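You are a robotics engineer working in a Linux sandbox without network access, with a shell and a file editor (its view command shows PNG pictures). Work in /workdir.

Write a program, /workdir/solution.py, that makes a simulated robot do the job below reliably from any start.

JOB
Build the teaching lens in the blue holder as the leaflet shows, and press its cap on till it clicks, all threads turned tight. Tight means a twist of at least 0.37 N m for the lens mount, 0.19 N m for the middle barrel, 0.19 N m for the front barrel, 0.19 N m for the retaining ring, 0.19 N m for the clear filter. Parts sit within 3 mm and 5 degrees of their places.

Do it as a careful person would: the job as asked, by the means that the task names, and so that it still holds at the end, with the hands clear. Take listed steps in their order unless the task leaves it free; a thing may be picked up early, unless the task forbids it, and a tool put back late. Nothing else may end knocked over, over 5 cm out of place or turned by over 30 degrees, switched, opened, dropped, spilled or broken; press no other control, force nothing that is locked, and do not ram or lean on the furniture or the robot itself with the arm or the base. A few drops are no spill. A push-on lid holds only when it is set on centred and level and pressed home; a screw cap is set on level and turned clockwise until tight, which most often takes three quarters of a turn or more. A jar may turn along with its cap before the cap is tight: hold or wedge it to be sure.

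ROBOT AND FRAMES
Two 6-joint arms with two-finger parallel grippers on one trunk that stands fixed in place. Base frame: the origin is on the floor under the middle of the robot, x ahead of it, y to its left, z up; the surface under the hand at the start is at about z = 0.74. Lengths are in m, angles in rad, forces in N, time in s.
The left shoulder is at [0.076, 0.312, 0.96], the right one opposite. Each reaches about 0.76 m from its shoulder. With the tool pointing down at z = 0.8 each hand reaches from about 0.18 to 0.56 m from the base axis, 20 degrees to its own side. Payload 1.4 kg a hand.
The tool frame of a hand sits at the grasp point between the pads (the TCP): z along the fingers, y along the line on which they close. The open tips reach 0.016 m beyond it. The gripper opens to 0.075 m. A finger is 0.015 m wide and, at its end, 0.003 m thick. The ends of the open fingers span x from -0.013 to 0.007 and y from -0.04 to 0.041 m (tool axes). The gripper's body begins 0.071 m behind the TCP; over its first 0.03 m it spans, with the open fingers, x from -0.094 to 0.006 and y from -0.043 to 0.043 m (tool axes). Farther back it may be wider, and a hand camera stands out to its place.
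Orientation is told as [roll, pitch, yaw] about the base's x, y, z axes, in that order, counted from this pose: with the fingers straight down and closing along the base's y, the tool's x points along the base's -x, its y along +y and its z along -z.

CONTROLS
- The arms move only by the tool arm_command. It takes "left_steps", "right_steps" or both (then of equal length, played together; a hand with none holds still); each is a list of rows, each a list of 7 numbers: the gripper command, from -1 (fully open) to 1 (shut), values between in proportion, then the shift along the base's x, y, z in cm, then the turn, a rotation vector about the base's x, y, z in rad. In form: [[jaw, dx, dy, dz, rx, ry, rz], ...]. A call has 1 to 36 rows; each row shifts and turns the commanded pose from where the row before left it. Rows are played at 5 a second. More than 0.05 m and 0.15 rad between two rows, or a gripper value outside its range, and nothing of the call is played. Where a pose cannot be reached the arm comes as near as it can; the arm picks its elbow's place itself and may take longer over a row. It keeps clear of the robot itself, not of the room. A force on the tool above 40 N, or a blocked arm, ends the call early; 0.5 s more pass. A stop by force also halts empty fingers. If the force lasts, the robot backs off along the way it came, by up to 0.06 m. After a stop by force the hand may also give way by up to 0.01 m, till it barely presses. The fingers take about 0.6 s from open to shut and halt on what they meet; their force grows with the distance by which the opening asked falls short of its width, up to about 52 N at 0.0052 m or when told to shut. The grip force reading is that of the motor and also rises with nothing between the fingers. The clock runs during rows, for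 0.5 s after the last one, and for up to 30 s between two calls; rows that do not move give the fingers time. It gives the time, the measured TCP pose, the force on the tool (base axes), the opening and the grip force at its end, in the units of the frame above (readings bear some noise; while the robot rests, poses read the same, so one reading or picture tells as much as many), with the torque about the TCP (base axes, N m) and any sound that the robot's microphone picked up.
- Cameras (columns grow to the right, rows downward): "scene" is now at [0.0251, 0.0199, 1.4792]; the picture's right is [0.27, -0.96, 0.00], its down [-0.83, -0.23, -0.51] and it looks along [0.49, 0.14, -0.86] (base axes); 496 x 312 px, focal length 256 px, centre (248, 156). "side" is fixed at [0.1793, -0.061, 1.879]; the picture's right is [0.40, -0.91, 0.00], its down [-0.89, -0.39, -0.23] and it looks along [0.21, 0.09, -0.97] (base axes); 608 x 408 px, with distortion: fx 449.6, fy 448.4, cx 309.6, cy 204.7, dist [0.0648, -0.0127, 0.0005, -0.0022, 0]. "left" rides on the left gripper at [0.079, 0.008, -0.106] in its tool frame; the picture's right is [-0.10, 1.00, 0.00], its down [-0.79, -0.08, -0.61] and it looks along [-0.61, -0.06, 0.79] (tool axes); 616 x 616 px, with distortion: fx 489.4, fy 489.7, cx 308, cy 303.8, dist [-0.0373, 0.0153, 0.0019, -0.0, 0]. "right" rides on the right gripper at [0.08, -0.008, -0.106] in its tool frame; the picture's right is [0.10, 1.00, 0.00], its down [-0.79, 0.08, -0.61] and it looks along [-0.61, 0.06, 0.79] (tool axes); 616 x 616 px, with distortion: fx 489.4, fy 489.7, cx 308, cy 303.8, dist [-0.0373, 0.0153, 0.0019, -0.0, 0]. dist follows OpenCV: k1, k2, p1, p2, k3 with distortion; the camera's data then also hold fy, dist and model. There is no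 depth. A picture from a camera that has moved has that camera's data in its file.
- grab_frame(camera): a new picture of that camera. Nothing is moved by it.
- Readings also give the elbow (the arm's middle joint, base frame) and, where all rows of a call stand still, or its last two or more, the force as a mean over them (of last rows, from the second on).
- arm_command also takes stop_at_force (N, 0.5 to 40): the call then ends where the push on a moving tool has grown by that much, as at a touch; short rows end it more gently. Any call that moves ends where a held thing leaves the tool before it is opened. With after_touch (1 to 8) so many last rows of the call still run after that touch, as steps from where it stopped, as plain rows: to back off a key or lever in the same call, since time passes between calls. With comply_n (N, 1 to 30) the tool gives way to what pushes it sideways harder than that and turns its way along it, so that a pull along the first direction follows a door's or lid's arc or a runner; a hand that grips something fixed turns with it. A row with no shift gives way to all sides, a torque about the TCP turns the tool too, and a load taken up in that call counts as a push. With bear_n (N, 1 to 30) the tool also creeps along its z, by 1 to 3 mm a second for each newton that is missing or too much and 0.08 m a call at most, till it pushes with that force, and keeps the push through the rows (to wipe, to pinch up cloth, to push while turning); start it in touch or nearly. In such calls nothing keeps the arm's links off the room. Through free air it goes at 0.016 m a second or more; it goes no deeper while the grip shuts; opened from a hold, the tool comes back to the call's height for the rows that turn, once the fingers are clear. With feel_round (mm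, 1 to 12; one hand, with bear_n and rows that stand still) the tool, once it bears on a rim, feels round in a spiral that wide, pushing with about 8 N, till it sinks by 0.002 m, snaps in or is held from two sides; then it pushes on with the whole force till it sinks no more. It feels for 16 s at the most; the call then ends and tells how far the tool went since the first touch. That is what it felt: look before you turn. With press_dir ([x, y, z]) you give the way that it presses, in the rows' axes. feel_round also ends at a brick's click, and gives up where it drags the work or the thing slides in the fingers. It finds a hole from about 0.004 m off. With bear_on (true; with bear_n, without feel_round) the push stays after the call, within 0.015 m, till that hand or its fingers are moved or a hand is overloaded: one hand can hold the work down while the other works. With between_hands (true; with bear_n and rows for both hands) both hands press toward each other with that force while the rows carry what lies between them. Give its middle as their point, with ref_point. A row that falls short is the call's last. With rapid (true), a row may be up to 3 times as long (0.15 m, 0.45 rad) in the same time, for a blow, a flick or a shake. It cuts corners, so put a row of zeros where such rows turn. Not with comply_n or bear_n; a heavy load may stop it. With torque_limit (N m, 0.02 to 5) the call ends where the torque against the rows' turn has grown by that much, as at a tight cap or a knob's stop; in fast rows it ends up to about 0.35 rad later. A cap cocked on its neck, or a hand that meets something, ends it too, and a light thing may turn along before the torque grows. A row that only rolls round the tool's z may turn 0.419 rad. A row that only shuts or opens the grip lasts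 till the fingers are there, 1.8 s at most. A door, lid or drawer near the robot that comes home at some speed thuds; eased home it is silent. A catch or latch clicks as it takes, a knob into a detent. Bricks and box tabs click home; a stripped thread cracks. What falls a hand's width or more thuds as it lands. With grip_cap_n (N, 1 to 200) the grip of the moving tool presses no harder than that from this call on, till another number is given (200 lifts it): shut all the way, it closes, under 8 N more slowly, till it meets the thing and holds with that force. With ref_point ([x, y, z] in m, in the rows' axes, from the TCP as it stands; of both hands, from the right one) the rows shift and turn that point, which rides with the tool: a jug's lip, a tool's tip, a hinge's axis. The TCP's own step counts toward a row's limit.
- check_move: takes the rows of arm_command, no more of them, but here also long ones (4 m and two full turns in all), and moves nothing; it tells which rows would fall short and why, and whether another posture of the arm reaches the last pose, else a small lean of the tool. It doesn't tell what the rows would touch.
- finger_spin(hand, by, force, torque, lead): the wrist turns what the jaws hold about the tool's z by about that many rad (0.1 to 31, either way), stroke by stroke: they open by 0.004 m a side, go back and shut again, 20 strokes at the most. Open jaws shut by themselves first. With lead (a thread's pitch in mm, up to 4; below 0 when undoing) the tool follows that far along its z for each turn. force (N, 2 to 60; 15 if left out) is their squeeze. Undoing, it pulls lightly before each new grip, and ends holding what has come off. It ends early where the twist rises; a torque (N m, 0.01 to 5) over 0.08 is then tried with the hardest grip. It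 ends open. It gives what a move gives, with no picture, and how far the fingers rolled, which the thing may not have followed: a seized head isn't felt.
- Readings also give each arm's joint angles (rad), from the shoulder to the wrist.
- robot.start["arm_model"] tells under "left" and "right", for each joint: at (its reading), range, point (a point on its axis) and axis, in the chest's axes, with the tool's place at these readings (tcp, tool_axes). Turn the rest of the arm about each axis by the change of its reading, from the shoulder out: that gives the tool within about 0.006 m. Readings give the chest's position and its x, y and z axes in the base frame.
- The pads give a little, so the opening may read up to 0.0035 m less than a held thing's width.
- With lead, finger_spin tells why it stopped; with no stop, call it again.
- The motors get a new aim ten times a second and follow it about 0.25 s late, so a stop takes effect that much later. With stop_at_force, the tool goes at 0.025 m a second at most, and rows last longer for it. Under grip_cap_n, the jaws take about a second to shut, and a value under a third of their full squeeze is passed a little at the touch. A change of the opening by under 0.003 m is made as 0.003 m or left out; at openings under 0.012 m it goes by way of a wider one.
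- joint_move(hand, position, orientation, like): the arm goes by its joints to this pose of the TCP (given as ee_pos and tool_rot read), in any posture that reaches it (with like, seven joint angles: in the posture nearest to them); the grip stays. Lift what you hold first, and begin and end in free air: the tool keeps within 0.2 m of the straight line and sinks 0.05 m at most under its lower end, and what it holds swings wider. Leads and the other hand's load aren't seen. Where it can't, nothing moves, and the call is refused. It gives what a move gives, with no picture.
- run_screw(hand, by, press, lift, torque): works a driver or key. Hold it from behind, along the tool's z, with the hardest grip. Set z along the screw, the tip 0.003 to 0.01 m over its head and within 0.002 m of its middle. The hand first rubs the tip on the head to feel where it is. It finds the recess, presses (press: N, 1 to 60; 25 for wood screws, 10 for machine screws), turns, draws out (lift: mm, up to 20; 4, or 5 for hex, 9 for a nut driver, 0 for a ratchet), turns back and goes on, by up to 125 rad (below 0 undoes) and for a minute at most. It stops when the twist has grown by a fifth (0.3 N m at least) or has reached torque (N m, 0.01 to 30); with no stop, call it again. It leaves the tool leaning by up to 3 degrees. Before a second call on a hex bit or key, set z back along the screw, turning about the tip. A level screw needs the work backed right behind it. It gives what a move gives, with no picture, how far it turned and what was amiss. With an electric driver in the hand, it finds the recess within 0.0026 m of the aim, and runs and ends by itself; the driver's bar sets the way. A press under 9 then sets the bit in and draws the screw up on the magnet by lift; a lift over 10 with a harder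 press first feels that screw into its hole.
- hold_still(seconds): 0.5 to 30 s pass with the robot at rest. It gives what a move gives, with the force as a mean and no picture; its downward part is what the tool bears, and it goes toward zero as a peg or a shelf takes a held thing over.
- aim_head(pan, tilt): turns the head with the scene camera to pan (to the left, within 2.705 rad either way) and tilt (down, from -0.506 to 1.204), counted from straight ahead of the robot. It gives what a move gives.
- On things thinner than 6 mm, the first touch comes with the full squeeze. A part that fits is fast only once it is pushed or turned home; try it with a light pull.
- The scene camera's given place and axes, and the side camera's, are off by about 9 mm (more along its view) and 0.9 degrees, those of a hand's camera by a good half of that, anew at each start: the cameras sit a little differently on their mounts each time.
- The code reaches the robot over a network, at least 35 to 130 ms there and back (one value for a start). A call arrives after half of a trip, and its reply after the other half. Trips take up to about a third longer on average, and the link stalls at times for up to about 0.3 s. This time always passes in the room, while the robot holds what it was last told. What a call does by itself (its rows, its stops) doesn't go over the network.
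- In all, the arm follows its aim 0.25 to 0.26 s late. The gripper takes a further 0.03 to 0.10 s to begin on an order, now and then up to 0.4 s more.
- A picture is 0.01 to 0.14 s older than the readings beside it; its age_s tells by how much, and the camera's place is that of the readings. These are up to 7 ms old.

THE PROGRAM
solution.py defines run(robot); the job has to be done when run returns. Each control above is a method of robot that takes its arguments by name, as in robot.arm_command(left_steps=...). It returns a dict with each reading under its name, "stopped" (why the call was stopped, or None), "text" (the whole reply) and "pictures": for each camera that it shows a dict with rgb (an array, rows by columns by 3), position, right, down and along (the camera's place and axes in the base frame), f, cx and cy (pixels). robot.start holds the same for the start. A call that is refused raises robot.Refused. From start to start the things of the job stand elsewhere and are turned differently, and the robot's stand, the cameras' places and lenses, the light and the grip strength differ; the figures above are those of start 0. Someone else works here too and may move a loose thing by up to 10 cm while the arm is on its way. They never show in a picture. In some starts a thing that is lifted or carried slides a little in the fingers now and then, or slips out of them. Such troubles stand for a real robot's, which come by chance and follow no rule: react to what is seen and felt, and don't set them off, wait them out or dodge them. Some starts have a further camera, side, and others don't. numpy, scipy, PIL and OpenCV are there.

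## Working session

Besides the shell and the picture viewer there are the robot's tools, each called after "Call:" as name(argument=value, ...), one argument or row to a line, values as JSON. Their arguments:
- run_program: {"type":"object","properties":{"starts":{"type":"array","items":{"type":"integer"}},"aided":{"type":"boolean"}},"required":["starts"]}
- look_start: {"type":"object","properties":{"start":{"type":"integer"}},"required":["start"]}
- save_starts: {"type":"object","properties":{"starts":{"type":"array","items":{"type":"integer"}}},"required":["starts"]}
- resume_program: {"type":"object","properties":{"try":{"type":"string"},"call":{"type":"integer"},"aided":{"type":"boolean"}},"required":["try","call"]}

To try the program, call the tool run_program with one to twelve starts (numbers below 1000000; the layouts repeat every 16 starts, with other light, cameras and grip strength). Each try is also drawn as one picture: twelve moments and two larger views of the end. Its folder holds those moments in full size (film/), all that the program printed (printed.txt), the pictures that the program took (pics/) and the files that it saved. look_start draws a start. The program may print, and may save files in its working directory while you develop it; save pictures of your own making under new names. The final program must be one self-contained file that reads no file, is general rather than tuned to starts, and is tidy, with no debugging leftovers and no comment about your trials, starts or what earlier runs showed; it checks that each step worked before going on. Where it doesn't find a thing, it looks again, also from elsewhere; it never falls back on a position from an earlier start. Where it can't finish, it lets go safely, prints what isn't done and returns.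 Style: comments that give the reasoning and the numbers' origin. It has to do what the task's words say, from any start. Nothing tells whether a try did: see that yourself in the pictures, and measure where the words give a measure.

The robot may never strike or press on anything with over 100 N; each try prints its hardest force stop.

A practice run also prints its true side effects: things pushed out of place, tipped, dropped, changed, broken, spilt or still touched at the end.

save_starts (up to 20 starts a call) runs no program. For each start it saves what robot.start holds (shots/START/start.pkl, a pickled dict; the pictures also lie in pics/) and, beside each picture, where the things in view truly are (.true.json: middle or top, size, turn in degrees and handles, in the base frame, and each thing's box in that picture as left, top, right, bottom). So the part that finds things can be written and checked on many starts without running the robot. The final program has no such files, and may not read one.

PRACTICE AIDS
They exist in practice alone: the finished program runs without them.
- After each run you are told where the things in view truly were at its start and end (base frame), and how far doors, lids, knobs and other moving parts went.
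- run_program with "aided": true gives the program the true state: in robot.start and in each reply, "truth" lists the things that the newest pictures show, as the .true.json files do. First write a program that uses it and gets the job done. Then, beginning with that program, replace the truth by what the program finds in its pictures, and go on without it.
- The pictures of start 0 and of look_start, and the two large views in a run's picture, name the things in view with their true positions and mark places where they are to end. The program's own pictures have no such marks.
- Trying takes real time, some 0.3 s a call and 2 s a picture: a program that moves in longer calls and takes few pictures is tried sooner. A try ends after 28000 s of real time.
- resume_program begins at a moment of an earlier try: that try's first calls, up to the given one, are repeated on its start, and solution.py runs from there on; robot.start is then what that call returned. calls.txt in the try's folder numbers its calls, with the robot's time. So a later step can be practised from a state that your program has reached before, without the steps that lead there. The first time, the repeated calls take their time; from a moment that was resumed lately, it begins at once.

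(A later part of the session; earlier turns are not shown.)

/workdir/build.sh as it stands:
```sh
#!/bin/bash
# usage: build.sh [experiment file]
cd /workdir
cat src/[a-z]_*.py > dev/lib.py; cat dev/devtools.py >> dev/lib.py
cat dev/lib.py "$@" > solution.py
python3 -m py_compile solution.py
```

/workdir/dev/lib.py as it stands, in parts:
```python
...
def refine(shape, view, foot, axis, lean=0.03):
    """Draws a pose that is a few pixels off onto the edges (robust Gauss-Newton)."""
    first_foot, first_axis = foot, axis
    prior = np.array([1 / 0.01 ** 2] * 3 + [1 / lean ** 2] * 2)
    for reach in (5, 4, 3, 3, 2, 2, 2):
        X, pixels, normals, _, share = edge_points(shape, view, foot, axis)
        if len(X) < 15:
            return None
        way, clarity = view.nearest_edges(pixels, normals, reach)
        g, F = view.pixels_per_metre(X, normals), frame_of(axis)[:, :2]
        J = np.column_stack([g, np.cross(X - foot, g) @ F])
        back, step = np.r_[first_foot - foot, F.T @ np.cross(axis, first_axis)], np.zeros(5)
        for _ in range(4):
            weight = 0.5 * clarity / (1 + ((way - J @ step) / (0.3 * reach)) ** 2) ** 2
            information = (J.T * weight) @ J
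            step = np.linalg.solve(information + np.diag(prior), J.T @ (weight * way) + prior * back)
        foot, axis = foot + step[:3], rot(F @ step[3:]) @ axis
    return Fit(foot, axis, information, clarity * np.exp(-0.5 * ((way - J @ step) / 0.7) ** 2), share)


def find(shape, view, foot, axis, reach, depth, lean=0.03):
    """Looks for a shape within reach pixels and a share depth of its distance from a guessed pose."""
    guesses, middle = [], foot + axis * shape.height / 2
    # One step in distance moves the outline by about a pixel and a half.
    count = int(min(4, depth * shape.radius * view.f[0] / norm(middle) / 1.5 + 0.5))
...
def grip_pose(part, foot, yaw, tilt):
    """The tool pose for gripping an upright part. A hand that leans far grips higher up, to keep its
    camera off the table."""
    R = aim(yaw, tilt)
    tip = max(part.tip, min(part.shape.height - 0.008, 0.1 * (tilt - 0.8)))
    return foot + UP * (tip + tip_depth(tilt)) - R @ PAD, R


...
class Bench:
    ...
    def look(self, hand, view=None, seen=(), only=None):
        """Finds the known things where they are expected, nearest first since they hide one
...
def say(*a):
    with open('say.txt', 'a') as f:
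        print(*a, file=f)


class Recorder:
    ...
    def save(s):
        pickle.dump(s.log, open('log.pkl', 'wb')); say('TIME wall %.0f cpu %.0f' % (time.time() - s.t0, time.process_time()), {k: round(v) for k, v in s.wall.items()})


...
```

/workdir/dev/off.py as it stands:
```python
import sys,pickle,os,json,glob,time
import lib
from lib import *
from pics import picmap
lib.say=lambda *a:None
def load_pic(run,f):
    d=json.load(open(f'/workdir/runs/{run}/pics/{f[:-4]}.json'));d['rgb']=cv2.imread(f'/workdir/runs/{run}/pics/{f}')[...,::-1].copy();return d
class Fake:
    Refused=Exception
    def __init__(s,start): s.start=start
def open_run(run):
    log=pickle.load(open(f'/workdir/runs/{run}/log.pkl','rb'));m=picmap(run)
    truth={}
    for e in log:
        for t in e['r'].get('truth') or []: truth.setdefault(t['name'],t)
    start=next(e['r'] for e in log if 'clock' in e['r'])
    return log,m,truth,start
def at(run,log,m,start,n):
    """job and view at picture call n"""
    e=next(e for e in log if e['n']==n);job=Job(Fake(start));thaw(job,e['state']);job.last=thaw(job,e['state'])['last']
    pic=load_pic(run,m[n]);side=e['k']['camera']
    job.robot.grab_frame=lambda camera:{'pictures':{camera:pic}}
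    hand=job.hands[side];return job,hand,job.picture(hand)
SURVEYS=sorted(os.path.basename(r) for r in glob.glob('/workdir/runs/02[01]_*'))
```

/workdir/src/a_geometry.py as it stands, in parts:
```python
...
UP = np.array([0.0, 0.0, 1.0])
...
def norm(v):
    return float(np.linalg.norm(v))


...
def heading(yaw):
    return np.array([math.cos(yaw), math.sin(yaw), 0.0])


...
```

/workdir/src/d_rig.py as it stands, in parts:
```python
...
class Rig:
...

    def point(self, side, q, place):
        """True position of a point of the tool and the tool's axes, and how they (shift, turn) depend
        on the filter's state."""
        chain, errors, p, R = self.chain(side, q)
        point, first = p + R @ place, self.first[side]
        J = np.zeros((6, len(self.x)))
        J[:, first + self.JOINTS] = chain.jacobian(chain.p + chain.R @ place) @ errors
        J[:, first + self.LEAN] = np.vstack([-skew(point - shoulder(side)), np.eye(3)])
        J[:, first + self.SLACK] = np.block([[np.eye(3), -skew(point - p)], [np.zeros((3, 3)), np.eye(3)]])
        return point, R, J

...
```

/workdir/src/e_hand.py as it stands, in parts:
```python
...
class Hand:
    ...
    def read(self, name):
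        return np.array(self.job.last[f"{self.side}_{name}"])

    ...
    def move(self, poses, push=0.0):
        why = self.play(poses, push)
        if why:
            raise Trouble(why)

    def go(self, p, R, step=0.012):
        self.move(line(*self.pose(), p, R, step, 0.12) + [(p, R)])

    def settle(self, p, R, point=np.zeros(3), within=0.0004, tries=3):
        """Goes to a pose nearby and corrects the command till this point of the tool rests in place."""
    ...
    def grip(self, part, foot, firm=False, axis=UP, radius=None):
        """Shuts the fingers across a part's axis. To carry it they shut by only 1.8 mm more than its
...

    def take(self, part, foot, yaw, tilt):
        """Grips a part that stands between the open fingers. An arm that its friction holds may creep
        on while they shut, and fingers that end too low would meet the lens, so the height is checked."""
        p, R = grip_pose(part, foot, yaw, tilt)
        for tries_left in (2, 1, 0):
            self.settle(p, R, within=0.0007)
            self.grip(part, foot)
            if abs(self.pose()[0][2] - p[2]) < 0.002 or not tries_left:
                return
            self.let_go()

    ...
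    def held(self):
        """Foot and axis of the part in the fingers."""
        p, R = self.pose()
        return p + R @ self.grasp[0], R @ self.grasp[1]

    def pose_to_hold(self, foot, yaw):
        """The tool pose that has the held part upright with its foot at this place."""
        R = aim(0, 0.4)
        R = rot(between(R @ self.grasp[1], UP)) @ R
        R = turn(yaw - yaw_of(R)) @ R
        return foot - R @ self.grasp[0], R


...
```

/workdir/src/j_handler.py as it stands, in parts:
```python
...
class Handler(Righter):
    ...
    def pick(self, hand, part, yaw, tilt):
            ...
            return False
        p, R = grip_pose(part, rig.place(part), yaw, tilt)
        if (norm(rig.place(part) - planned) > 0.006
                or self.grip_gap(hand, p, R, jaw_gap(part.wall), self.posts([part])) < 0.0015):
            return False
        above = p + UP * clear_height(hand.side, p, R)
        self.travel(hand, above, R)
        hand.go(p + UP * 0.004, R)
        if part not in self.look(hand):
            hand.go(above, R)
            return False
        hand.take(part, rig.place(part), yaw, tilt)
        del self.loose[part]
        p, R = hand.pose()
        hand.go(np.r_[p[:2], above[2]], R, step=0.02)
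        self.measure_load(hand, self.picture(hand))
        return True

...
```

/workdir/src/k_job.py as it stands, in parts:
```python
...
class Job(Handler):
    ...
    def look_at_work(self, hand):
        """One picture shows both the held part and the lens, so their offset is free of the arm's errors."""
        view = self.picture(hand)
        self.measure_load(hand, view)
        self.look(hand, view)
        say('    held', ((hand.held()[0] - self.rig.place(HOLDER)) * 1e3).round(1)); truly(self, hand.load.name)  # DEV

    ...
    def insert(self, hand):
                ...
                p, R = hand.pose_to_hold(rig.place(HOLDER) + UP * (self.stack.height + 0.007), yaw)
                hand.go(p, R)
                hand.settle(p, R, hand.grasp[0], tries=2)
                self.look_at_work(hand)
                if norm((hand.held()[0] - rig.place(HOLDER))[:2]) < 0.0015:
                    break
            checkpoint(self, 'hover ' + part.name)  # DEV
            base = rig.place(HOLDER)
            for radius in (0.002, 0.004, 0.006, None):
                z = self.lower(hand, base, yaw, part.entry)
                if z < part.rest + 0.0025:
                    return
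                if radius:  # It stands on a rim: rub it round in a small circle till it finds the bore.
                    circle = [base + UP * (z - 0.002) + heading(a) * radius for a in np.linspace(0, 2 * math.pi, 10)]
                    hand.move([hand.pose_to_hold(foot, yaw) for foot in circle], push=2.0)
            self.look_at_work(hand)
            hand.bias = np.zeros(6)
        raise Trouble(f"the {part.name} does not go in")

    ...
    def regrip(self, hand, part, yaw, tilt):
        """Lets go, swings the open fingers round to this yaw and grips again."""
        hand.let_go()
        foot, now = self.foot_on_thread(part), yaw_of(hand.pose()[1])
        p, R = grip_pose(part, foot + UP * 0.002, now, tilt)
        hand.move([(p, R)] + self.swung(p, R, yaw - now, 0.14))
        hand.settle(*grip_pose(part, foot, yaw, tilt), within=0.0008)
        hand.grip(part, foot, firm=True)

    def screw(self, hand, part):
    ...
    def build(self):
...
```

```bash
cd /workdir/dev; export OMP_NUM_THREADS=1 OPENBLAS_NUM_THREADS=1; python3 t73.py | cut -c1-260; cat > t80.py <<'EOF'
import glob,re
for d in sorted(glob.glob('/workdir/runs/03[1-3]_*/say.txt')+glob.glob('/workdir/runs/043_*/say.txt')):
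    L=open(d).read().split('\n'); run=d.split('/')[3]; part=None; foot=None
    for i,l in enumerate(L):
        m=re.match(r'== CHECKPOINT (\d+) (hover|built) (.*)',l)
        if m: part=m.group(3) if m.group(2)=='hover' else None; n=m.group(1)
        if l.startswith('    turned'): part=None
        if l.startswith('    foot'): foot=l[9:]
        if part and re.match(r'#\d+ t=\d+ l rows 10 ',l) and L[i+1].startswith('    foot'): print(run,n,part,foot,'->',L[i+1][9:])
EOF
python3 t80.py
```

```text
lens mount 45 mean -0.5 sd 1.1 n<-2: 2 n>2: 0 [(np.float64(-4.2), '043_start147', '154', '0.0512'), (np.float64(-2.3), '031_start8', '130', '0.0451'), (np.float64(-1.8), '043_start148', '164', '0.0452')] (np.float64(1.6), '033_start143', '238', '0.0448')
middle barrel 372 mean -0.8 sd 1.1 n<-2: 41 n>2: 4 [(np.float64(-5.8), '031_start3', '294', '0.0479'), (np.float64(-4.5), '032_start122', '445', '0.0484'), (np.float64(-3.9), '032_start122', '420', '0.048')] (np.float64(3.8), '043_start143', '482', '0.0481')
front barrel 367 mean -0.3 sd 1.1 n<-2: 25 n>2: 7 [(np.float64(-5.1), '031_start3', '632', '0.0576'), (np.float64(-4.5), '043_start136', '635', '0.0574'), (np.float64(-3.0), '031_start8', '581', '0.0577')] (np.float64(3.1), '043_start155', '807', '0.0572')
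retaining ring 372 mean -0.4 sd 1.3 n<-2: 33 n>2: 8 [(np.float64(-5.4), '033_start131', '759', '0.0572'), (np.float64(-3.9), '032_start117', '834', '0.057'), (np.float64(-3.5), '033_start121', '909', '0.0572')] (np.float64(4.2), '043_start155', '1021', '0.0569
clear filter 263 mean -0.2 sd 1.2 n<-2: 18 n>2: 11 [(np.float64(-3.3), '043_start136', '946', '0.0562'), (np.float64(-3.2), '031_start3', '871', '0.055'), (np.float64(-3.0), '031_start15', '1082', '0.0546')] (np.float64(3.3), '033_start137', '971', '0.0543')
lens mount 42 []
small lens cell 42 [(3, '043143')]
aperture ring 42 [(3, '033134')]
middle barrel 42 [(1, '032121'), (6, '033121'), (3, '033138'), (3, '033143'), (3, '043121'), (9, '043148')]
iris unit 42 [(12, '0311'), (3, '03115'), (1, '032122'), (3, '032126')]
flat lens cell 41 [(2, '043153')]
focus ring 41 []
front barrel 41 [(1, '03115')]
large lens cell 41 [(7, '032121'), (3, '043153')]
retaining ring 41 [(6, '033125'), (3, '033137'), (3, '043122')]
clear filter 41 []
front cap 41 []
031_start1 398 iris unit [-0.9  1.1 79. ] -> [-0.8  0.6 79.2]
031_start1 398 iris unit [-0.8  1.2 79.1] -> [-0.3  1.4 79. ]
031_start1 398 iris unit [-0.5  1.  79.1] -> [-0.1  1.2 79. ]
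031_start1 435 iris unit [-0.6  0.2 79.2] -> [-0.6 -0.9 78.9]
031_start1 435 iris unit [-0.9 -0.6 79.2] -> [-0.7  0.  79.1]
031_start1 435 iris unit [-0.8 -0.3 78.8] -> [-0.1  0.9 79. ]
031_start1 468 iris unit [-1.2  0.  78.8] -> [-1.   0.5 78.9]
031_start1 468 iris unit [-0.9 -0.2 79.4] -> [-0.6  0.4 79. ]
031_start1 468 iris unit [-0.9 -0.4 78.9] -> [-0.1  0.1 79. ]
031_start1 499 iris unit [-0.4 -1.  79. ] -> [-0.2 -0.6 79.2]
031_start1 499 iris unit [-0.4 -0.9 78.9] -> [-0.2  0.4 79.1]
031_start1 499 iris unit [-0.3  0.5 79.2] -> [ 0.1  0.5 78.9]
031_start15 555 iris unit [-0.2 -1.2 85.3] -> [ 0.7  0.5 85. ]
031_start15 555 iris unit [-0.5 -1.2 84.8] -> [ 0.3  0.3 85. ]
031_start15 555 iris unit [-0.2 -0.7 84.6] -> [ 0.6  0.4 85.1]
031_start15 743 front barrel [ 3.2 -0.8 98.3] -> [-0.6  1.6 87.2]
032_start121 293 middle barrel [ 1.7 -0.3 54.1] -> [ 2.8  0.5 53.7]
032_start121 773 large lens cell [ -2.5   0.5 117.3] -> [ -1.8   2.3 117.3]
032_start121 773 large lens cell [ -2.5   0.8 116.8] -> [ -1.7   1.8 116.5]
032_start121 773 large lens cell [ -2.1   0.3 116.4] -> [ -1.    1.9 115.2]
032_start121 830 large lens cell [ -0.5  -0.2 121.5] -> [ -0.1   0.6 121.7]
032_start121 830 large lens cell [ -0.6   0.4 121.5] -> [ -0.9   1.2 121.4]
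032_start121 830 large lens cell [ -1.5   0.7 115.1] -> [ -0.3   1.3 113.3]
032_start126 564 iris unit [ 0.9 -0.7 85.5] -> [ 1.3 -0.6 85.5]
032_start126 564 iris unit [ 1.1 -0.9 85.5] -> [ 1.8 -0.3 85.4]
032_start126 564 iris unit [ 1.5 -1.4 85. ] -> [ 2.   0.1 85.2]
033_start121 286 middle barrel [ 0.9 -0.4 55. ] -> [ 1.3 -0.2 55.1]
033_start121 286 middle barrel [ 1.1 -0.2 55.1] -> [ 1.9  0.4 55.1]
033_start121 286 middle barrel [ 0.8 -1.5 55.5] -> [ 2.5  0.9 55.4]
033_start121 316 middle barrel [ 0.2 -0.4 55.5] -> [ 1.   0.6 55.3]
033_start121 316 middle barrel [ 1.1  0.5 55.6] -> [ 1.6  1.  55.6]
033_start121 316 middle barrel [ 1.5  0.  55.3] -> [ 2.2  0.7 55.2]
033_start125 821 retaining ring [  0.7   0.  125.5] -> [  1.    0.2 125.3]
033_start125 821 retaining ring [  0.8  -0.1 125.6] -> [  1.1  -0.1 125.3]
033_start125 821 retaining ring [  0.9   0.7 125.3] -> [  1.5   0.1 125. ]
033_start125 851 retaining ring [  0.8   0.6 125.1] -> [  0.9  -0.1 125.2]
033_start125 851 retaining ring [  0.7   0.4 125.2] -> [  1.2   0.5 125.3]
033_start125 851 retaining ring [  1.1   0.4 125.2] -> [ -0.5  -0.1 120.8]
033_start134 199 aperture ring [ 1.6 -0.  45.5] -> [ 1.6 -0.6 45.5]
033_start134 199 aperture ring [ 1.6 -0.5 45.5] -> [ 1.9 -0.4 45.6]
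033_start134 199 aperture ring [ 1.6 -0.6 45.4] -> [-0.4  0.9 37.5]
033_start137 777 retaining ring [  0.5  -0.8 125.7] -> [  0.8  -1.1 125.5]
033_start137 777 retaining ring [  1.   -0.4 125.6] -> [  1.6  -0.1 125.9]
033_start137 777 retaining ring [  0.9  -0.7 125.8] -> [  2.5   0.1 125.9]
033_start138 365 middle barrel [ 0.7  0.2 54.8] -> [ 1.   0.3 55. ]
033_start138 365 middle barrel [ 0.7  0.  55. ] -> [ 1.1  0.3 55. ]
033_start138 365 middle barrel [ 1.1  0.6 54.9] -> [ 1.2  0.6 54.8]
033_start143 429 middle barrel [ 0.9  1.3 54.7] -> [ 1.4  1.2 54.9]
033_start143 429 middle barrel [ 1.4  0.9 55.1] -> [ 1.8  1.2 54.9]
033_start143 429 middle barrel [ 1.3  0.4 55. ] -> [ 2.3  1.1 55.1]
043_start121 284 middle barrel [ 0.5 -0.5 55.2] -> [ 1.1  0.1 55.4]
043_start121 284 middle barrel [ 0.7 -0.1 55.1] -> [ 1.5  0.9 55.2]
043_start121 284 middle barrel [ 0.9 -0.5 55.3] -> [-1.1  0.8 49.1]
043_start122 806 retaining ring [  0.8   0.3 125.5] -> [  1.1   0.5 125.7]
043_start122 806 retaining ring [  0.8   0.5 125.5] -> [  1.2   0.5 125.3]
043_start122 806 retaining ring [  0.3  -0.4 125.4] -> [ -0.7   0.3 121.2]
043_start143 261 small lens cell [ 1.5 -0.3 51. ] -> [ 1.8 -0.3 51.3]
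043_start143 261 small lens cell [ 1.7 -0.3 50.9] -> [ 2.1  0.  51.5]
043_start143 261 small lens cell [ 1.  -1.4 51. ] -> [ 2.  -0.2 51.4]
043_start148 348 middle barrel [ 1.7 -0.8 54.8] -> [ 2.2 -0.2 54.9]
043_start148 348 middle barrel [ 2.2 -0.3 54.7] -> [ 2.8  1.  54.9]
043_start148 348 middle barrel [ 2.2  0.2 54.7] -> [ 3.   0.6 54.9]
043_start148 383 middle barrel [ 0.5 -0.8 54.2] -> [ 1.3 -0.7 54.6]
043_start148 383 middle barrel [ 1.  -0.8 54.5] -> [ 1.4 -0.5 54.5]
043_start148 383 middle barrel [ 1.1 -0.9 54.2] -> [ 2.1  0.1 54.3]
043_start148 416 middle barrel [ 1.5 -0.7 54.4] -> [ 2.   0.4 54.8]
043_start148 416 middle barrel [ 1.5 -1.3 54.5] -> [ 2.4  0.6 54.7]
043_start148 416 middle barrel [ 1.9 -0.6 54.6] -> [ 4.4  0.2 54.8]
043_start153 501 flat lens cell [ 1.7  0.4 93.6] -> [ 2.1  0.4 93.9]
043_start153 774 large lens cell [  2.2  -0.5 123.4] -> [  2.6  -0.2 123.7]
043_start153 774 large lens cell [  2.5  -0.4 123.4] -> [  3.2   0.6 123.8]
043_start153 774 large lens cell [  2.5  -0.4 123.4] -> [  3.6   0.7 123.9]
```

```bash
cd /workdir && cat > dev/ed.py <<'EOF'
def sub(f,a,b,n=1):
    s=open('/workdir/src/'+f).read(); assert s.count(a)==n,(f,a,s.count(a)); open('/workdir/src/'+f,'w').write(s.replace(a,b))
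EOF
cd dev; python3 - <<'EOF'
from ed import sub
sub('e_hand.py','def take(self, part, foot, yaw, tilt):','def take(self, part, foot, yaw, tilt, firm=False):')
sub('e_hand.py','''            self.grip(part, foot)
            if abs''','''            self.grip(part, foot, firm)
            if abs''')
sub('k_job.py','''        hand.settle(*grip_pose(part, foot, yaw, tilt), within=0.0008)
        hand.grip(part, foot, firm=True)
''','''        hand.take(part, foot, yaw, tilt, firm=True)
''')
sub('k_job.py','''            for radius in (0.002, 0.004, 0.006, None):
                z = self.lower(hand, base, yaw, part.entry)
                if z < part.rest + 0.0025:
                    return
                if radius:  # It stands on a rim: rub it round in a small circle till it finds the bore.
                    circle = [base + UP * (z - 0.002) + heading(a) * radius for a in np.linspace(0, 2 * math.pi, 10)]
                    hand.move([hand.pose_to_hold(foot, yaw) for foot in circle], push=2.0)
            self.look_at_work(hand)
''','''            for _ in range(4):
                z = self.lower(hand, base, yaw, part.entry)
                if z < part.rest + 0.0025:
                    return
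                # It stands on a rim, where the soft wrist can't slide it. So it is lifted off and
                # aimed 1 mm beyond the axis, in case the axis is misjudged too.
                miss = (hand.held()[0] - base)[:2]
                say('    STALL', part.name, (miss * 1e3).round(1), round(z * 1e3, 1))  # DEV
                hand.bias[:2] -= miss * (1 + 0.001 / max(norm(miss), 0.0001))
                hand.move([hand.pose_to_hold(base + UP * (z + 0.003), yaw)] * 3)
            self.look_at_work(hand)
''')
sub('d_rig.py','''    def point(self''','''    def loosen(self, side):
        """Allows for the arm being some millimetres farther off in this posture than is usual."""
        slots = self.first[side] + self.SLACK
        self.C[slots, slots] += (5 * self.SLACK_SPREAD) ** 2

    def point(self''')
sub('j_handler.py','''        if part not in self.look(hand):
            hand.go(above, R)
            return False
''','''        if part not in self.look(hand):
            say('  LOOSEN', part.name)  # DEV
            rig.loosen(hand.side)
            if part not in self.look(hand):
                hand.go(above, R)
                return False
''')
EOF
cat > z4.py <<'EOF'
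# the whole job, with the lens's place misjudged by 1.5 mm and the aim off by 1.5 mm more at each first descent
class Stall(Job):
    rng = np.random.default_rng(5); shifted = None
    def lower(self, hand, base, yaw, entry):
        if not entry: return Job.lower(self, hand, base, yaw, entry)
        if self.shifted is not hand.load:
            self.shifted = hand.load; d = heading(self.rng.uniform(0, 6.28)); base += d * 0.0012
            say('    INJECT', hand.load.name, d.round(2)); return Job.lower(self, hand, base + d * 0.0012, yaw, entry)
        return Job.lower(self, hand, base, yaw, entry)
Job0 = Job
def run(robot):
    rec = Recorder(robot, 0); job = Stall(rec); rec.job = job
    try: job.build()
    except Exception:
        say('ERROR', traceback.format_exc())
    finally: rec.save()
EOF
cd ..; ./build.sh dev/z4.py
```

```text
(no output)
```

Call:
run_program(
  starts=[155,148,153,147],
  aided=true,
)

```text
start 155: the program ran to its end; ended at 1563 s after 1065 calls; force stops 0; side effects: none; picture: runs/044_start155/film.png
truly, at the start (base frame, m): small lens cell middle [0.553, 0.078, 0.752], turned -104.0 degrees; aperture ring middle [0.443, 0.099, 0.749], turned 62.0 degrees; iris unit middle [0.559, 0.334, 0.749], turned -134.0 degrees; flat lens cell middle [0.538, -0.206, 0.747], turned -64.0 degrees; focus ring middle [0.333, 0.621, 0.752], turned -81.0 degrees; large lens cell middle [0.593, 0.236, 0.75], turned -162.0 degrees; lens mount middle [0.342, 0.088, 0.757], turned 134.0 degrees; middle barrel middle [0.389, -0.069, 0.76], turned 34.0 degrees; front barrel middle [0.631, 0.046, 0.762], turned 90.0 degrees; retaining ring middle [0.567, -0.079, 0.751], turned -114.0 degrees; clear filter middle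 [0.421, 0.188, 0.745], turned -85.0 degrees; front cap middle [0.671, -0.156, 0.746], turned 35.0 degrees
truly, at the end (base frame, m): small lens cell middle [0.52, 0.14, 0.79], turned -82.0 degrees; aperture ring middle [0.52, 0.14, 0.777], turned 54.0 degrees; flat lens cell middle [0.521, 0.14, 0.839], turned -8.0 degrees; focus ring middle [0.52, 0.141, 0.807], turned -150.0 degrees; large lens cell middle [0.52, 0.14, 0.862], turned -175.0 degrees; lens mount middle [0.52, 0.14, 0.775], turned 125.0 degrees; middle barrel middle [0.52, 0.14, 0.806], turned 97.0 degrees; front barrel middle [0.52, 0.14, 0.842], turned 116.0 degrees; retaining ring middle [0.52, 0.14, 0.869], turned -30.0 degrees; clear filter middle [0.529, 0.014, 0.745], turned 4.0 degrees; front cap middle [0.671, -0.156, 0.746], turned 35.0 degrees; leaflet middle [0.791, 0.121, 0.873], turned -88.0 degrees
Trouble: stopped in row 11 (right hand): the held thing left the tool; the commanded pose is now the measured one
Trouble: the fingers did not shut on the clear filter as they should
Trouble: the fingers did not shut on the clear filter as they should
Trouble: the fingers did not shut on the clear filter as they should
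Trouble: the fingers did not shut on the clear filter as they should
Trouble: the fingers did not shut on the clear filter as they should
Trouble: the fingers did not shut on the clear filter as they should

start 148: the program ran to its end; ended at 1516 s after 1041 calls; force stops 0; side effects: none; picture: runs/044_start148/film.png
truly, at the start (base frame, m): small lens cell middle [0.6, -0.216, 0.752], turned -152.0 degrees; aperture ring middle [0.545, 0.364, 0.749], turned 34.0 degrees; iris unit middle [0.667, 0.447, 0.749], turned -27.0 degrees; flat lens cell middle [0.514, -0.222, 0.747], turned 45.0 degrees; focus ring middle [0.486, 0.264, 0.752], turned 133.0 degrees; large lens cell middle [0.364, 0.361, 0.75], turned 24.0 degrees; lens mount middle [0.429, 0.45, 0.757], turned -155.0 degrees; middle barrel middle [0.487, -0.126, 0.76], turned -79.0 degrees; front barrel middle [0.293, 0.033, 0.762], turned -95.0 degrees; retaining ring middle [0.412, 0.141, 0.751], turned 71.0 degrees; clear filter middle [0.552, 0.056, 0.745], turned -154.0 degrees; front cap middle [0.59, 0.244, 0.746], turned 1.0 degrees
truly, at the end (base frame, m): small lens cell middle [0.52, 0.14, 0.79], turned -92.0 degrees; aperture ring middle [0.52, 0.14, 0.777], turned 7.0 degrees; iris unit middle [0.52, 0.14, 0.825], turned -60.0 degrees; flat lens cell middle [0.521, 0.14, 0.839], turned 104.0 degrees; focus ring middle [0.519, 0.14, 0.807], turned 118.0 degrees; large lens cell middle [0.52, 0.14, 0.862], turned -7.0 degrees; lens mount middle [0.52, 0.14, 0.775], turned 137.0 degrees; middle barrel middle [0.52, 0.14, 0.806], turned -19.0 degrees; front barrel middle [0.52, 0.14, 0.842], turned -23.0 degrees; retaining ring middle [0.52, 0.14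, 0.869], turned 102.0 degrees; clear filter middle [0.52, 0.14, 0.883], turned -113.0 degrees; front cap middle [0.52, 0.14, 0.892], turned -12.0 degrees

start 153: the program ran to its end; ended at 2383 s after 1540 calls; force stops 0; side effects: none; picture: runs/044_start153/film.png
truly, at the start (base frame, m): small lens cell middle [0.523, 0.266, 0.752], turned -169.0 degrees; aperture ring middle [0.371, 0.28, 0.749], turned -152.0 degrees; iris unit middle [0.41, 0.57, 0.749], turned 45.0 degrees; flat lens cell middle [0.49, -0.336, 0.747], turned 4.0 degrees; focus ring middle [0.401, 0.098, 0.752], turned -161.0 degrees; large lens cell middle [0.36, 0.391, 0.75], turned 98.0 degrees; lens mount middle [0.474, 0.413, 0.757], turned 68.0 degrees; middle barrel middle [0.398, -0.251, 0.76], turned -126.0 degrees; front barrel middle [0.571, -0.148, 0.762], turned 89.0 degrees; retaining ring middle [0.754, -0.134, 0.751], turned -25.0 degrees; clear filter middle [0.632, 0.478, 0.745], turned 125.0 degrees; front cap middle [0.565, 0.038, 0.746], turned 22.0 degrees
truly, at the end (base frame, m): small lens cell middle [0.52, 0.14, 0.79], turned 145.0 degrees; aperture ring middle [0.52, 0.14, 0.777], turned -167.0 degrees; iris unit middle [0.52, 0.14, 0.825], turned -12.0 degrees; flat lens cell middle [0.52, 0.141, 0.839], turned 106.0 degrees; focus ring middle [0.52, 0.14, 0.807], turned -149.0 degrees; large lens cell middle [0.52, 0.14, 0.862], turned 62.0 degrees; lens mount middle [0.52, 0.14, 0.775], turned 8.0 degrees; middle barrel middle [0.52, 0.14, 0.806], turned -3.0 degrees; front barrel middle [0.52, 0.14, 0.842], turned 98.0 degrees; retaining ring middle [0.52, 0.14, 0.869], turned 56.0 degrees; clear filter middle [0.52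, 0.14, 0.883], turned 123.0 degrees; front cap middle [0.52, 0.14, 0.892], turned -11.0 degrees
Trouble: stopped in row 4 (left hand): the held thing left the tool; the commanded pose is now the measured one
Trouble: stopped in row 9 (right hand): the held thing left the tool; the commanded pose is now the measured one
Trouble: the cap does not click
Trouble: stopped in row 11 (left hand): the held thing left the tool; the commanded pose is now the measured one

start 147: the program ran to its end; ended at 1752 s after 1200 calls; force stops 0; side effects: none; picture: runs/044_start147/film.png
truly, at the start (base frame, m): small lens cell middle [0.426, 0.06, 0.752], turned 142.0 degrees; aperture ring middle [0.407, 0.269, 0.749], turned 152.0 degrees; iris unit middle [0.52, 0.162, 0.749], turned -81.0 degrees; flat lens cell middle [0.535, -0.335, 0.747], turned 130.0 degrees; focus ring middle [0.37, 0.184, 0.752], turned -86.0 degrees; large lens cell middle [0.611, 0.214, 0.75], turned -18.0 degrees; lens mount middle [0.549, 0.343, 0.757], turned 5.0 degrees; middle barrel middle [0.393, -0.074, 0.76], turned 13.0 degrees; front barrel middle [0.472, -0.474, 0.762], turned -93.0 degrees; retaining ring middle [0.354, -0.175, 0.751], turned -93.0 degrees; clear filter middle [0.606, -0.014, 0.745], turned 178.0 degrees; front cap middle [0.599, -0.223, 0.746], turned 54.0 degrees
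truly, at the end (base frame, m): small lens cell middle [0.52, 0.04, 0.79], turned 145.0 degrees; aperture ring middle [0.52, 0.04, 0.777], turned 128.0 degrees; iris unit middle [0.52, 0.04, 0.825], turned -93.0 degrees; flat lens cell middle [0.52, 0.04, 0.839], turned -165.0 degrees; focus ring middle [0.52, 0.04, 0.807], turned -84.0 degrees; large lens cell middle [0.52, 0.04, 0.862], turned -39.0 degrees; lens mount middle [0.52, 0.04, 0.775], turned -57.0 degrees; middle barrel middle [0.52, 0.04, 0.806], turned 66.0 degrees; front barrel middle [0.52, 0.04, 0.842], turned 24.0 degrees; retaining ring middle [0.52, 0.04, 0.869], turned -30.0 degrees; clear filter middle [0.52, 0.04, 0.883], turned -148.0 degrees; front cap middle [0.52, 0.04, 0.892], turned 100.0 degrees
Trouble: stopped in row 1 (right hand): the held thing left the tool; the commanded pose is now the measured one
Trouble: the cap does not click
```

```bash
cd /workdir; for s in 155 148 153 147; do echo == $s; grep -E "CHECKPOINT.*built|TROUBLE|STALL|INJECT|LOOSEN|ERROR|TIME|set right|examine" runs/044_start$s/say.txt | cut -c1-170 | sed 's/== CHECKPOINT//' | tr '\n' ';' | sed 's/  */ /g'; echo; done
```

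```text
== 155
 INJECT lens mount [ 0.34 -0.94 0. ]; 139 built lens mount; INJECT small lens cell [ 0.35 -0.94 0. ]; STALL small lens cell [ 2.9 -0.7] 50.7; STALL small lens cell [ 1.7 -0.7] 50.7; 190 built small lens cell; INJECT aperture ring [-1. -0.09 0. ]; 234 built aperture ring; INJECT middle barrel [-0.22 0.98 0. ]; 341 built middle barrel; INJECT iris unit [0.94 0.33 0. ]; 378 built iris unit; INJECT flat lens cell [-0.74 0.67 0. ]; 454 built flat lens cell; INJECT focus ring [-0.84 0.54 0. ]; 510 built focus ring; INJECT front barrel [0.96 0.28 0. ]; 660 built front barrel; INJECT large lens cell [0.95 0.3 0. ]; STALL large lens cell [ 2.8 -0.4] 122.9; 709 built large lens cell;TROUBLE stopped in row 11 (right hand): the held thing left the tool; the commanded pose is now the measured one [('retaining ring', array([ 0.4418, -0.0278, 0.7992]))]; examine retaining ring [ 0.5021 -0.0557 0.74 ] [520, 227, -37, -106, -114, -100, -97, -98, -53, -71, -2, 43, -60, -29, -98, -108, -69, -124, -78, -60, -72, 9, -19, -2; INJECT retaining ring [ 1. -0.01 0. ]; STALL retaining ring [ 1.3 -0.1] 124.7; STALL retaining ring [ 0.7 -0.1] 125.1; 872 built retaining ring; INJECT clear filter [-0.58 -0.82 0. ];TROUBLE the fingers did not shut on the clear filter as they should [('clear filter', array([0.5207, 0.1381, 0.8789]))];TROUBLE the fingers did not shut on the clear filter as they should [('clear filter', array([0.5208, 0.1381, 0.8788]))];TROUBLE the fingers did not shut on the clear filter as they should [('clear filter', array([0.5209, 0.138 , 0.8787]))];TROUBLE the fingers did not shut on the clear filter as they should [('clear filter', array([0.521 , 0.1379, 0.8786]))];TROUBLE the fingers did not shut on the clear filter as they should [('clear filter', array([0.5212, 0.1379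, 0.8785]))];TROUBLE the fingers did not shut on the clear filter as they should [('clear filter', array([0.5212, 0.1378, 0.8784]))];ERROR Traceback (most recent call last):;TIME wall 2141 cpu 173 {'arm_command': 1632, 'aim_head': 2, 'grab_frame': 192, 'hold_still': 132};
== 148
 INJECT lens mount [ 0.34 -0.94 0. ]; 181 built lens mount; INJECT small lens cell [ 0.35 -0.94 0. ]; 251 built small lens cell; INJECT aperture ring [-1. -0.09 0. ]; 295 built aperture ring; INJECT middle barrel [-0.22 0.98 0. ]; STALL middle barrel [0.2 0.4] 54.7; STALL middle barrel [-0. -0.5] 54.6; STALL middle barrel [-0.6 -0.3] 54.1; 422 built middle barrel; INJECT iris unit [0.94 0.33 0. ]; 493 built iris unit; INJECT flat lens cell [-0.74 0.67 0. ]; 562 built flat lens cell; INJECT focus ring [-0.84 0.54 0. ]; 618 built focus ring; INJECT front barrel [0.96 0.28 0. ]; 745 built front barrel; INJECT large lens cell [0.95 0.3 0. ]; STALL large lens cell [ 2. -0.7] 122.9; STALL large lens cell [ 1.4 -1.2] 122.7; 798 built large lens cell; INJECT retaining ring [ 1. -0.01 0. ]; STALL retaining ring [ 1.7 -0.2] 125.1; STALL retaining ring [ 0.8 -0.8] 125.1; 915 built retaining ring; INJECT clear filter [-0.58 -0.82 0. ]; 999 built clear filter; INJECT front cap [0.1 1. 0. ]; 1040 built front cap;TIME wall 2264 cpu 175 {'arm_command': 1783, 'aim_head': 2, 'grab_frame': 178, 'hold_still': 117};
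== 153
 INJECT lens mount [ 0.34 -0.94 0. ]; 147 built lens mount;TROUBLE stopped in row 4 (left hand): the held thing left the tool; the commanded pose is now the measured one [('small lens cell', array([0.5218, 0.266 , 0.7943]))]; examine small lens cell [0.5171 0.2299 0.7543] [-24, -19, 8, -33, -39, -32, -22, 175, 102, -25, -43, -17, -19, 17, 8, -20, -38, -25, -17, 173, 125, -30, -29, -26, -21, ;set right small lens cell left [ 1.39 0.32 -1. ] (array([0.3179, 0.191 , 0.74 ]), np.float64(-1.6)); examine small lens cell [0.3116 0.2117 0.74 ] [194, 267, 5, -2, 8, -3, -1, -1, -2, 2, -3, -5, -17, -10, -10, -4, -1, -17, 20, -10, 7, 10, 5, -17, 10, 13];set right small lens cell left [1.16 0.32 2. ] (array([0.3057, 0.1658, 0.74 ]), np.float64(-1.4000000000000004)); examine small lens cell [0.3065 0.1646 0.74 ] [302, 202, 2, -2, 8, -8, -10, 8, -9, -4, 3, -23, -13, -25, 1, -6, -16, -1, -15, 11, 4, 13, 24, -12, 3, 9]; INJECT small lens cell [ 0.35 -0.94 0. ]; STALL small lens cell [ 1.1 -0.8] 51.3; 346 built small lens cell; INJECT aperture ring [-1. -0.09 0. ]; 398 built aperture ring; INJECT middle barrel [-0.22 0.98 0. ]; STALL middle barrel [0.8 1.4] 55.3; STALL middle barrel [-0.9 -0.2] 55.3; STALL middle barrel [-0.4 -0.2] 55.5; STALL middle barrel [1.3 0.7] 55.1; 577 built middle barrel; INJECT iris unit [0.94 0.33 0. ]; STALL iris unit [0.9 0.1] 85.6; 622 built iris unit; INJECT flat lens cell [-0.74 0.67 0. ]; 692 built flat lens cell; INJECT focus ring [-0.84 0.54 0. ]; 751 built focus ring;TROUBLE stopped in row 9 (right hand): the held thing left the tool; the commanded pose is now the measured one [('front barrel', array([ 0.4618, -0.0519, 0.8172]))]; examine front barrel [ 0.5674 -0.1558 0.761 ] [-80, 689, -152, -181, -186, -159, -142, -125, -141, -128, -201, -169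, -154, -184, -190, -218, -227, -188, -182, -133, -1;set right front barrel right [1.48 0.32 2. ] (array([ 0.4135, -0.1907, 0.74 ]), np.float64(1.4999999999999998)); examine front barrel [ 0.4155 -0.1915 0.74 ] [691, 103, -166, -213, -179, -143, -153, -161, -116, -158, -200, -177, -186, -174, -240, -258, -220, -210, -192, -170, -1; INJECT front barrel [0.96 0.28 0. ]; 1001 built front barrel; INJECT large lens cell [0.95 0.3 0. ]; STALL large lens cell [ 1.4 -0.1] 123.5; 1045 built large lens cell; INJECT retaining ring [ 1. -0.01 0. ]; STALL retaining ring [1.6 0.7] 125.5; 1196 built retaining ring; INJECT clear filter [-0.58 -0.82 0. ]; 1315 built clear filter; INJECT front cap [0.1 1. 0. ];TROUBLE the cap does not click [('front cap', array([0.5133, 0.1441, 0.875 ]))];TROUBLE stopped in row 11 (left hand): the held thing left the tool; the commanded pose is now the measured one [('front cap', array([0.4436, 0.0263, 0.7985]))]; examine front cap [0.8126 0.346 0.7438] [0, 0, 0, 0, 0, 0, 0, 0, 0, 0, 0, 0, 0, 0, 0, 0, 0, 0, 0, 0, 0, 0, 0, 0, 0, 0];ERROR Traceback (most recent call last):;TIME wall 3405 cpu 375 {'arm_command': 2472, 'aim_head': 2, 'grab_frame': 322, 'hold_still': 226};
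== 147
 INJECT lens mount [ 0.34 -0.94 0. ]; STALL lens mount [ 1.7 -2.1] 22.9; 150 built lens mount; INJECT small lens cell [ 0.35 -0.94 0. ]; STALL small lens cell [ 0.7 -1.2] 50.8; STALL small lens cell [ 1.1 -0.1] 50.7; 198 built small lens cell; INJECT aperture ring [-1. -0.09 0. ]; 253 built aperture ring; INJECT middle barrel [-0.22 0.98 0. ]; 374 built middle barrel; INJECT iris unit [0.94 0.33 0. ]; STALL iris unit [ 0.1 -0.3] 85.1; STALL iris unit [-0. 0.3] 85.1; 426 built iris unit; INJECT flat lens cell [-0.74 0.67 0. ]; 510 built flat lens cell; INJECT focus ring [-0.84 0.54 0. ]; 567 built focus ring; INJECT front barrel [0.96 0.28 0. ]; STALL front barrel [1.7 0. ] 97.7; STALL front barrel [ 1.4 -0.7] 98.3; 724 built front barrel; INJECT large lens cell [0.95 0.3 0. ]; 760 built large lens cell; INJECT retaining ring [ 1. -0.01 0. ]; STALL retaining ring [ 1.1 -0.2] 124.9; STALL retaining ring [-0.4 -0.1] 125.0; STALL retaining ring [-0.8 0.9] 125.1; STALL retaining ring [-0.2 0.3] 124.9; 921 built retaining ring; INJECT clear filter [-0.58 -0.82 0. ]; 1057 built clear filter;TROUBLE stopped in row 1 (right hand): the held thing left the tool; the commanded pose is now the measured one [('front cap', array([ 0.5956, -0.2239, 0.7467]))]; INJECT front cap [0.1 1. 0. ];TROUBLE the cap does not click [('front cap', array([0.5139, 0.0443, 0.8725]))]; 1199 built front cap;TIME wall 2549 cpu 143 {'arm_command': 2051, 'aim_head': 1, 'grab_frame': 201, 'hold_still': 146};
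```

```bash
cd /workdir; ./show.py 044_start155 905 975 -v | cut -c1-260 | head -90
```

```text
044_start155 
#905 l 2 p [0.5093 0.1328 0.9038] yaw 0.27 F [1.8,-0.5,3.8] Tz -0.01 op 0.0541 52.1  |foot [ 0.1 -0.8 138. ]
#906 l 2 p [0.5094 0.1333 0.9034] yaw 0.27 F [0.8,-0.8,3.8] Tz 0.01 op 0.0541 52.0  |foot [ 0.1 -0.4 137.6]
#907 l 19 p [0.5042 0.1447 0.9036] yaw -1.54 F [0.5,-0.9,3.1] Tz 0.04 op 0.0541 52.0 {torque_limit: 0.4}  |turned 1.81 [-18. -4.3 138.1]
#908 l 2 p [0.5035 0.1422 0.9043] yaw -1.55 F [2.1,0.5,2.5] Tz 0.01 op 0.0541 52.1 
#909 l 1 p [0.5031 0.1423 0.9047] yaw -1.55 F [-1.56,0.18,0.11] Tz 0.0 op 0.0692 0.1 
#910 l 20 p [0.5183 0.1368 0.904 ] yaw 0.85 F [2.9,-1.2,0.4] Tz -0.02 op 0.0692 0.1 
#911 l 2 p [0.5182 0.1358 0.903 ] yaw 0.85 F [-1.1,-0.9,0.2] Tz -0.02 op 0.0692 0.1 
#912 l 2 p [0.5186 0.1352 0.8987] yaw 0.86 F [-0.9,-0.6,-0.7] Tz -0.03 op 0.0692 0.0 
#913 l 1 p [0.5192 0.1349 0.8984] yaw 0.87 F [-0.18,0.53,-0.24] Tz 0.0 op 0.0 42.1 
TROUBLE the fingers did not shut on the clear filter as they should [(clear filter,array([0.5207,0.1381,0.8789]))]
#914 l 1 p [0.5183 0.1352 0.8957] yaw 0.87 F [1.24,-0.42,0.37] Tz -0.02 op 0.0749 0.1 
#915 l 3 p [0.5162 0.1367 0.9229] yaw 0.86 F [-2.4,1.2,-1.2] Tz -0.02 op 0.0749 0.1 
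#918 |seen holder (0.73 0.51,[0.3,0.8,0.7]) |TRUTH clear filter [0.529,0.014,0.745] foot [0.74,0.751] yaw 4.0 tilt 180
#919 l 7 p [0.517 0.1388 0.9232] yaw 0.15 F [-3.1,-0.1,-0.4] Tz 0.04 op 0.0749 0.1 
#921 |seen holder (0.70 0.53,[1.0,0.5,-0.1]) |TRUTH clear filter [0.529,0.014,0.745] foot [0.74,0.751] yaw 4.0 tilt 180
#922 l 10 p [0.5185 0.1413 0.927 ] yaw -0.85 F [-0.7,0.1,0.0] Tz 0.01 op 0.0749 0.0 
#924 |seen holder (0.69 0.50,[0.1,-0.3,-0.7]) |TRUTH clear filter [0.529,0.014,0.745] foot [0.74,0.751] yaw 4.0 tilt 180
#925 r 1 p [ 0.2408 -0.5198 0.9608] yaw -0.60 F [-0.4,0.2,0.5] Tz 0.03 op 0.0749 0.1 
#926 r 1 p [ 0.2408 -0.5198 0.9608] yaw -0.60 F [-0.03,-0.32,-0.07] Tz -0.02 op 0.0749 0.2 
#927 l 6 p [0.5165 0.1403 0.9258] yaw -0.34 F [1.9,-0.4,-0.5] Tz -0.01 op 0.0689 0.1 
#928 l 3 p [0.5156 0.1392 0.9052] yaw -0.35 F [1.9,-1.2,0.0] Tz 0.02 op 0.0689 0.1 
#929 l 2 p [0.5173 0.1391 0.9037] yaw -0.35 F [0.2,1.0,0.1] Tz 0.02 op 0.0689 0.0 
#930 l 2 p [0.5159 0.1392 0.8974] yaw -0.35 F [-0.4,-0.5,0.3] Tz -0.02 op 0.0689 0.1 
#931 l 2 p [0.5173 0.1393 0.8975] yaw -0.34 F [1.4,-0.5,-0.6] Tz -0.01 op 0.0689 0.0 
#932 l 2 p [0.5175 0.1397 0.8975] yaw -0.34 F [0.6,-0.6,0.2] Tz 0.02 op 0.0689 0.0 
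#933 l 1 p [0.5174 0.1395 0.8975] yaw -0.34 F [0.19,-0.34,-0.25] Tz 0.01 op 0.0538 0.1 
#934 l 1 p [0.5166 0.1397 0.8977] yaw -0.34 F [0.21,0.06,-0.12] Tz -0.01 op 0.0 41.3 
#935 l 13 p [0.5204 0.1452 0.8971] yaw -1.54 F [-3.6,0.4,-1.1] Tz 0.04 op 0.0 41.8 {torque_limit: 0.4}  |turned 3.01 [ -0.9 3.2 138.2]
#936 l 2 p [0.5216 0.1447 0.8988] yaw -1.55 F [1.1,-0.7,0.1] Tz 0.0 op 0.0 42.0 
#937 l 1 p [0.5214 0.1457 0.8975] yaw -1.54 F [-0.32,0.02,-0.06] Tz 0.02 op 0.0684 0.1 
#938 l 19 p [0.518 0.135 0.9024] yaw 0.85 F [-1.6,1.3,-0.6] Tz -0.03 op 0.0684 0.0 
#939 l 2 p [0.5177 0.1352 0.9009] yaw 0.85 F [0.9,-0.4,0.3] Tz -0.03 op 0.0684 0.1 
#940 l 1 p [0.5188 0.1349 0.9005] yaw 0.86 F [0.98,-0.46,0.35] Tz 0.01 op 0.0 42.2 
TROUBLE the fingers did not shut on the clear filter as they should [(clear filter,array([0.5208,0.1381,0.8788]))]
#941 l 1 p [0.5181 0.1352 0.9012] yaw 0.85 F [-0.2,0.32,-0.1] Tz 0.05 op 0.0749 0.0 
#942 l 3 p [0.5179 0.1356 0.9263] yaw 0.85 F [0.0,0.9,-1.1] Tz 0.04 op 0.0749 0.0 
#944 |seen holder (0.72 0.51,[-0.1,0.3,-0.5]) |TRUTH clear filter [0.529,0.014,0.745] foot [0.74,0.751] yaw 4.0 tilt 180
#945 l 7 p [0.5168 0.1369 0.9218] yaw 0.15 F [3.4,-0.8,1.1] Tz -0.01 op 0.0749 0.0 
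#948 |seen holder (0.71 0.54,[1.0,0.6,-0.2]) |TRUTH clear filter [0.529,0.014,0.745] foot [0.74,0.751] yaw 4.0 tilt 180
#949 l 10 p [0.5195 0.1408 0.9256] yaw -0.85 F [-0.5,0.7,0.1] Tz 0.0 op 0.0749 0.0 
#951 |seen holder (0.68 0.50,[0.4,-0.2,-0.7]) |TRUTH clear filter [0.529,0.014,0.745] foot [0.74,0.751] yaw 4.0 tilt 180
#952 r 1 p [ 0.2411 -0.5191 0.9609] yaw -0.60 F [-0.9,0.0,-0.2] Tz 0.02 op 0.0749 0.1 
#953 r 1 p [ 0.2411 -0.5191 0.9609] yaw -0.60 F [-0.71,0.35,-0.03] Tz 0.02 op 0.0749 0.1 
#954 l 6 p [0.5165 0.1405 0.9229] yaw -0.35 F [0.8,0.2,0.0] Tz -0.01 op 0.0689 0.1 
#955 l 3 p [0.5173 0.1403 0.9053] yaw -0.35 F [1.2,-0.3,0.2] Tz -0.01 op 0.0689 0.1 
#956 l 2 p [0.5173 0.1393 0.9025] yaw -0.35 F [0.1,0.5,1.3] Tz -0.01 op 0.0689 0.1 
#957 l 2 p [0.5164 0.1397 0.8962] yaw -0.34 F [2.1,-0.2,-0.8] Tz -0.01 op 0.0689 0.1 
#958 l 2 p [0.5164 0.1397 0.8962] yaw -0.34 F [1.6,-0.8,1.1] Tz 0.0 op 0.0689 0.1 
#959 l 2 p [0.5162 0.1398 0.8978] yaw -0.34 F [1.3,0.4,0.3] Tz 0.01 op 0.0689 0.1 
#960 l 1 p [0.5172 0.1397 0.8986] yaw -0.34 F [1.28,-0.41,-0.2] Tz -0.02 op 0.0541 0.1 
#961 l 1 p [0.5168 0.1396 0.8999] yaw -0.34 F [0.46,-0.3,-0.16] Tz -0.03 op 0.0 42.2 
#962 l 13 p [0.5193 0.1429 0.8984] yaw -1.54 F [3.7,-0.9,-0.3] Tz 0.04 op 0.0 41.6 {torque_limit: 0.4}  |turned 4.22 [ -2.2 1.2 138.3]
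#963 l 2 p [0.5173 0.1436 0.8987] yaw -1.55 F [-0.8,0.0,-0.5] Tz 0.02 op 0.0 42.1 
#964 l 1 p [0.5184 0.1437 0.898 ] yaw -1.55 F [-0.38,-0.05,0.05] Tz 0.0 op 0.0689 0.0 
#965 l 19 p [0.5176 0.1354 0.9031] yaw 0.85 F [-4.6,2.8,-1.1] Tz -0.07 op 0.0689 0.1 
#966 l 2 p [0.5184 0.1353 0.9022] yaw 0.85 F [-1.5,-0.3,0.3] Tz -0.02 op 0.0689 0.1 
#967 l 2 p [0.5182 0.1362 0.8996] yaw 0.86 F [3.1,-1.9,-0.3] Tz 0.02 op 0.0689 0.1 
#968 l 2 p [0.5177 0.1349 0.8991] yaw 0.86 F [-2.0,0.9,-0.5] Tz 0.01 op 0.0689 0.1 
#969 l 1 p [0.5177 0.1349 0.8974] yaw 0.86 F [-0.01,0.18,-0.1] Tz 0.03 op 0.0 42.4 
TROUBLE the fingers did not shut on the clear filter as they should [(clear filter,array([0.5209,0.138 ,0.8787]))]
#970 l 1 p [0.518 0.1348 0.8992] yaw 0.86 F [-1.95,1.17,-0.57] Tz 0.0 op 0.0749 0.1 
#971 l 3 p [0.5177 0.1355 0.9242] yaw 0.85 F [-0.3,-0.5,0.0] Tz 0.01 op 0.0749 0.1 
#973 |seen holder (0.73 0.51,[0.1,0.8,0.5]) |TRUTH clear filter [0.529,0.014,0.745] foot [0.74,0.751] yaw 4.0 tilt 180
#974 l 7 p [0.5161 0.1377 0.9228] yaw 0.15 F [-0.3,0.4,0.0] Tz 0.02 op 0.0749 0.0 
```

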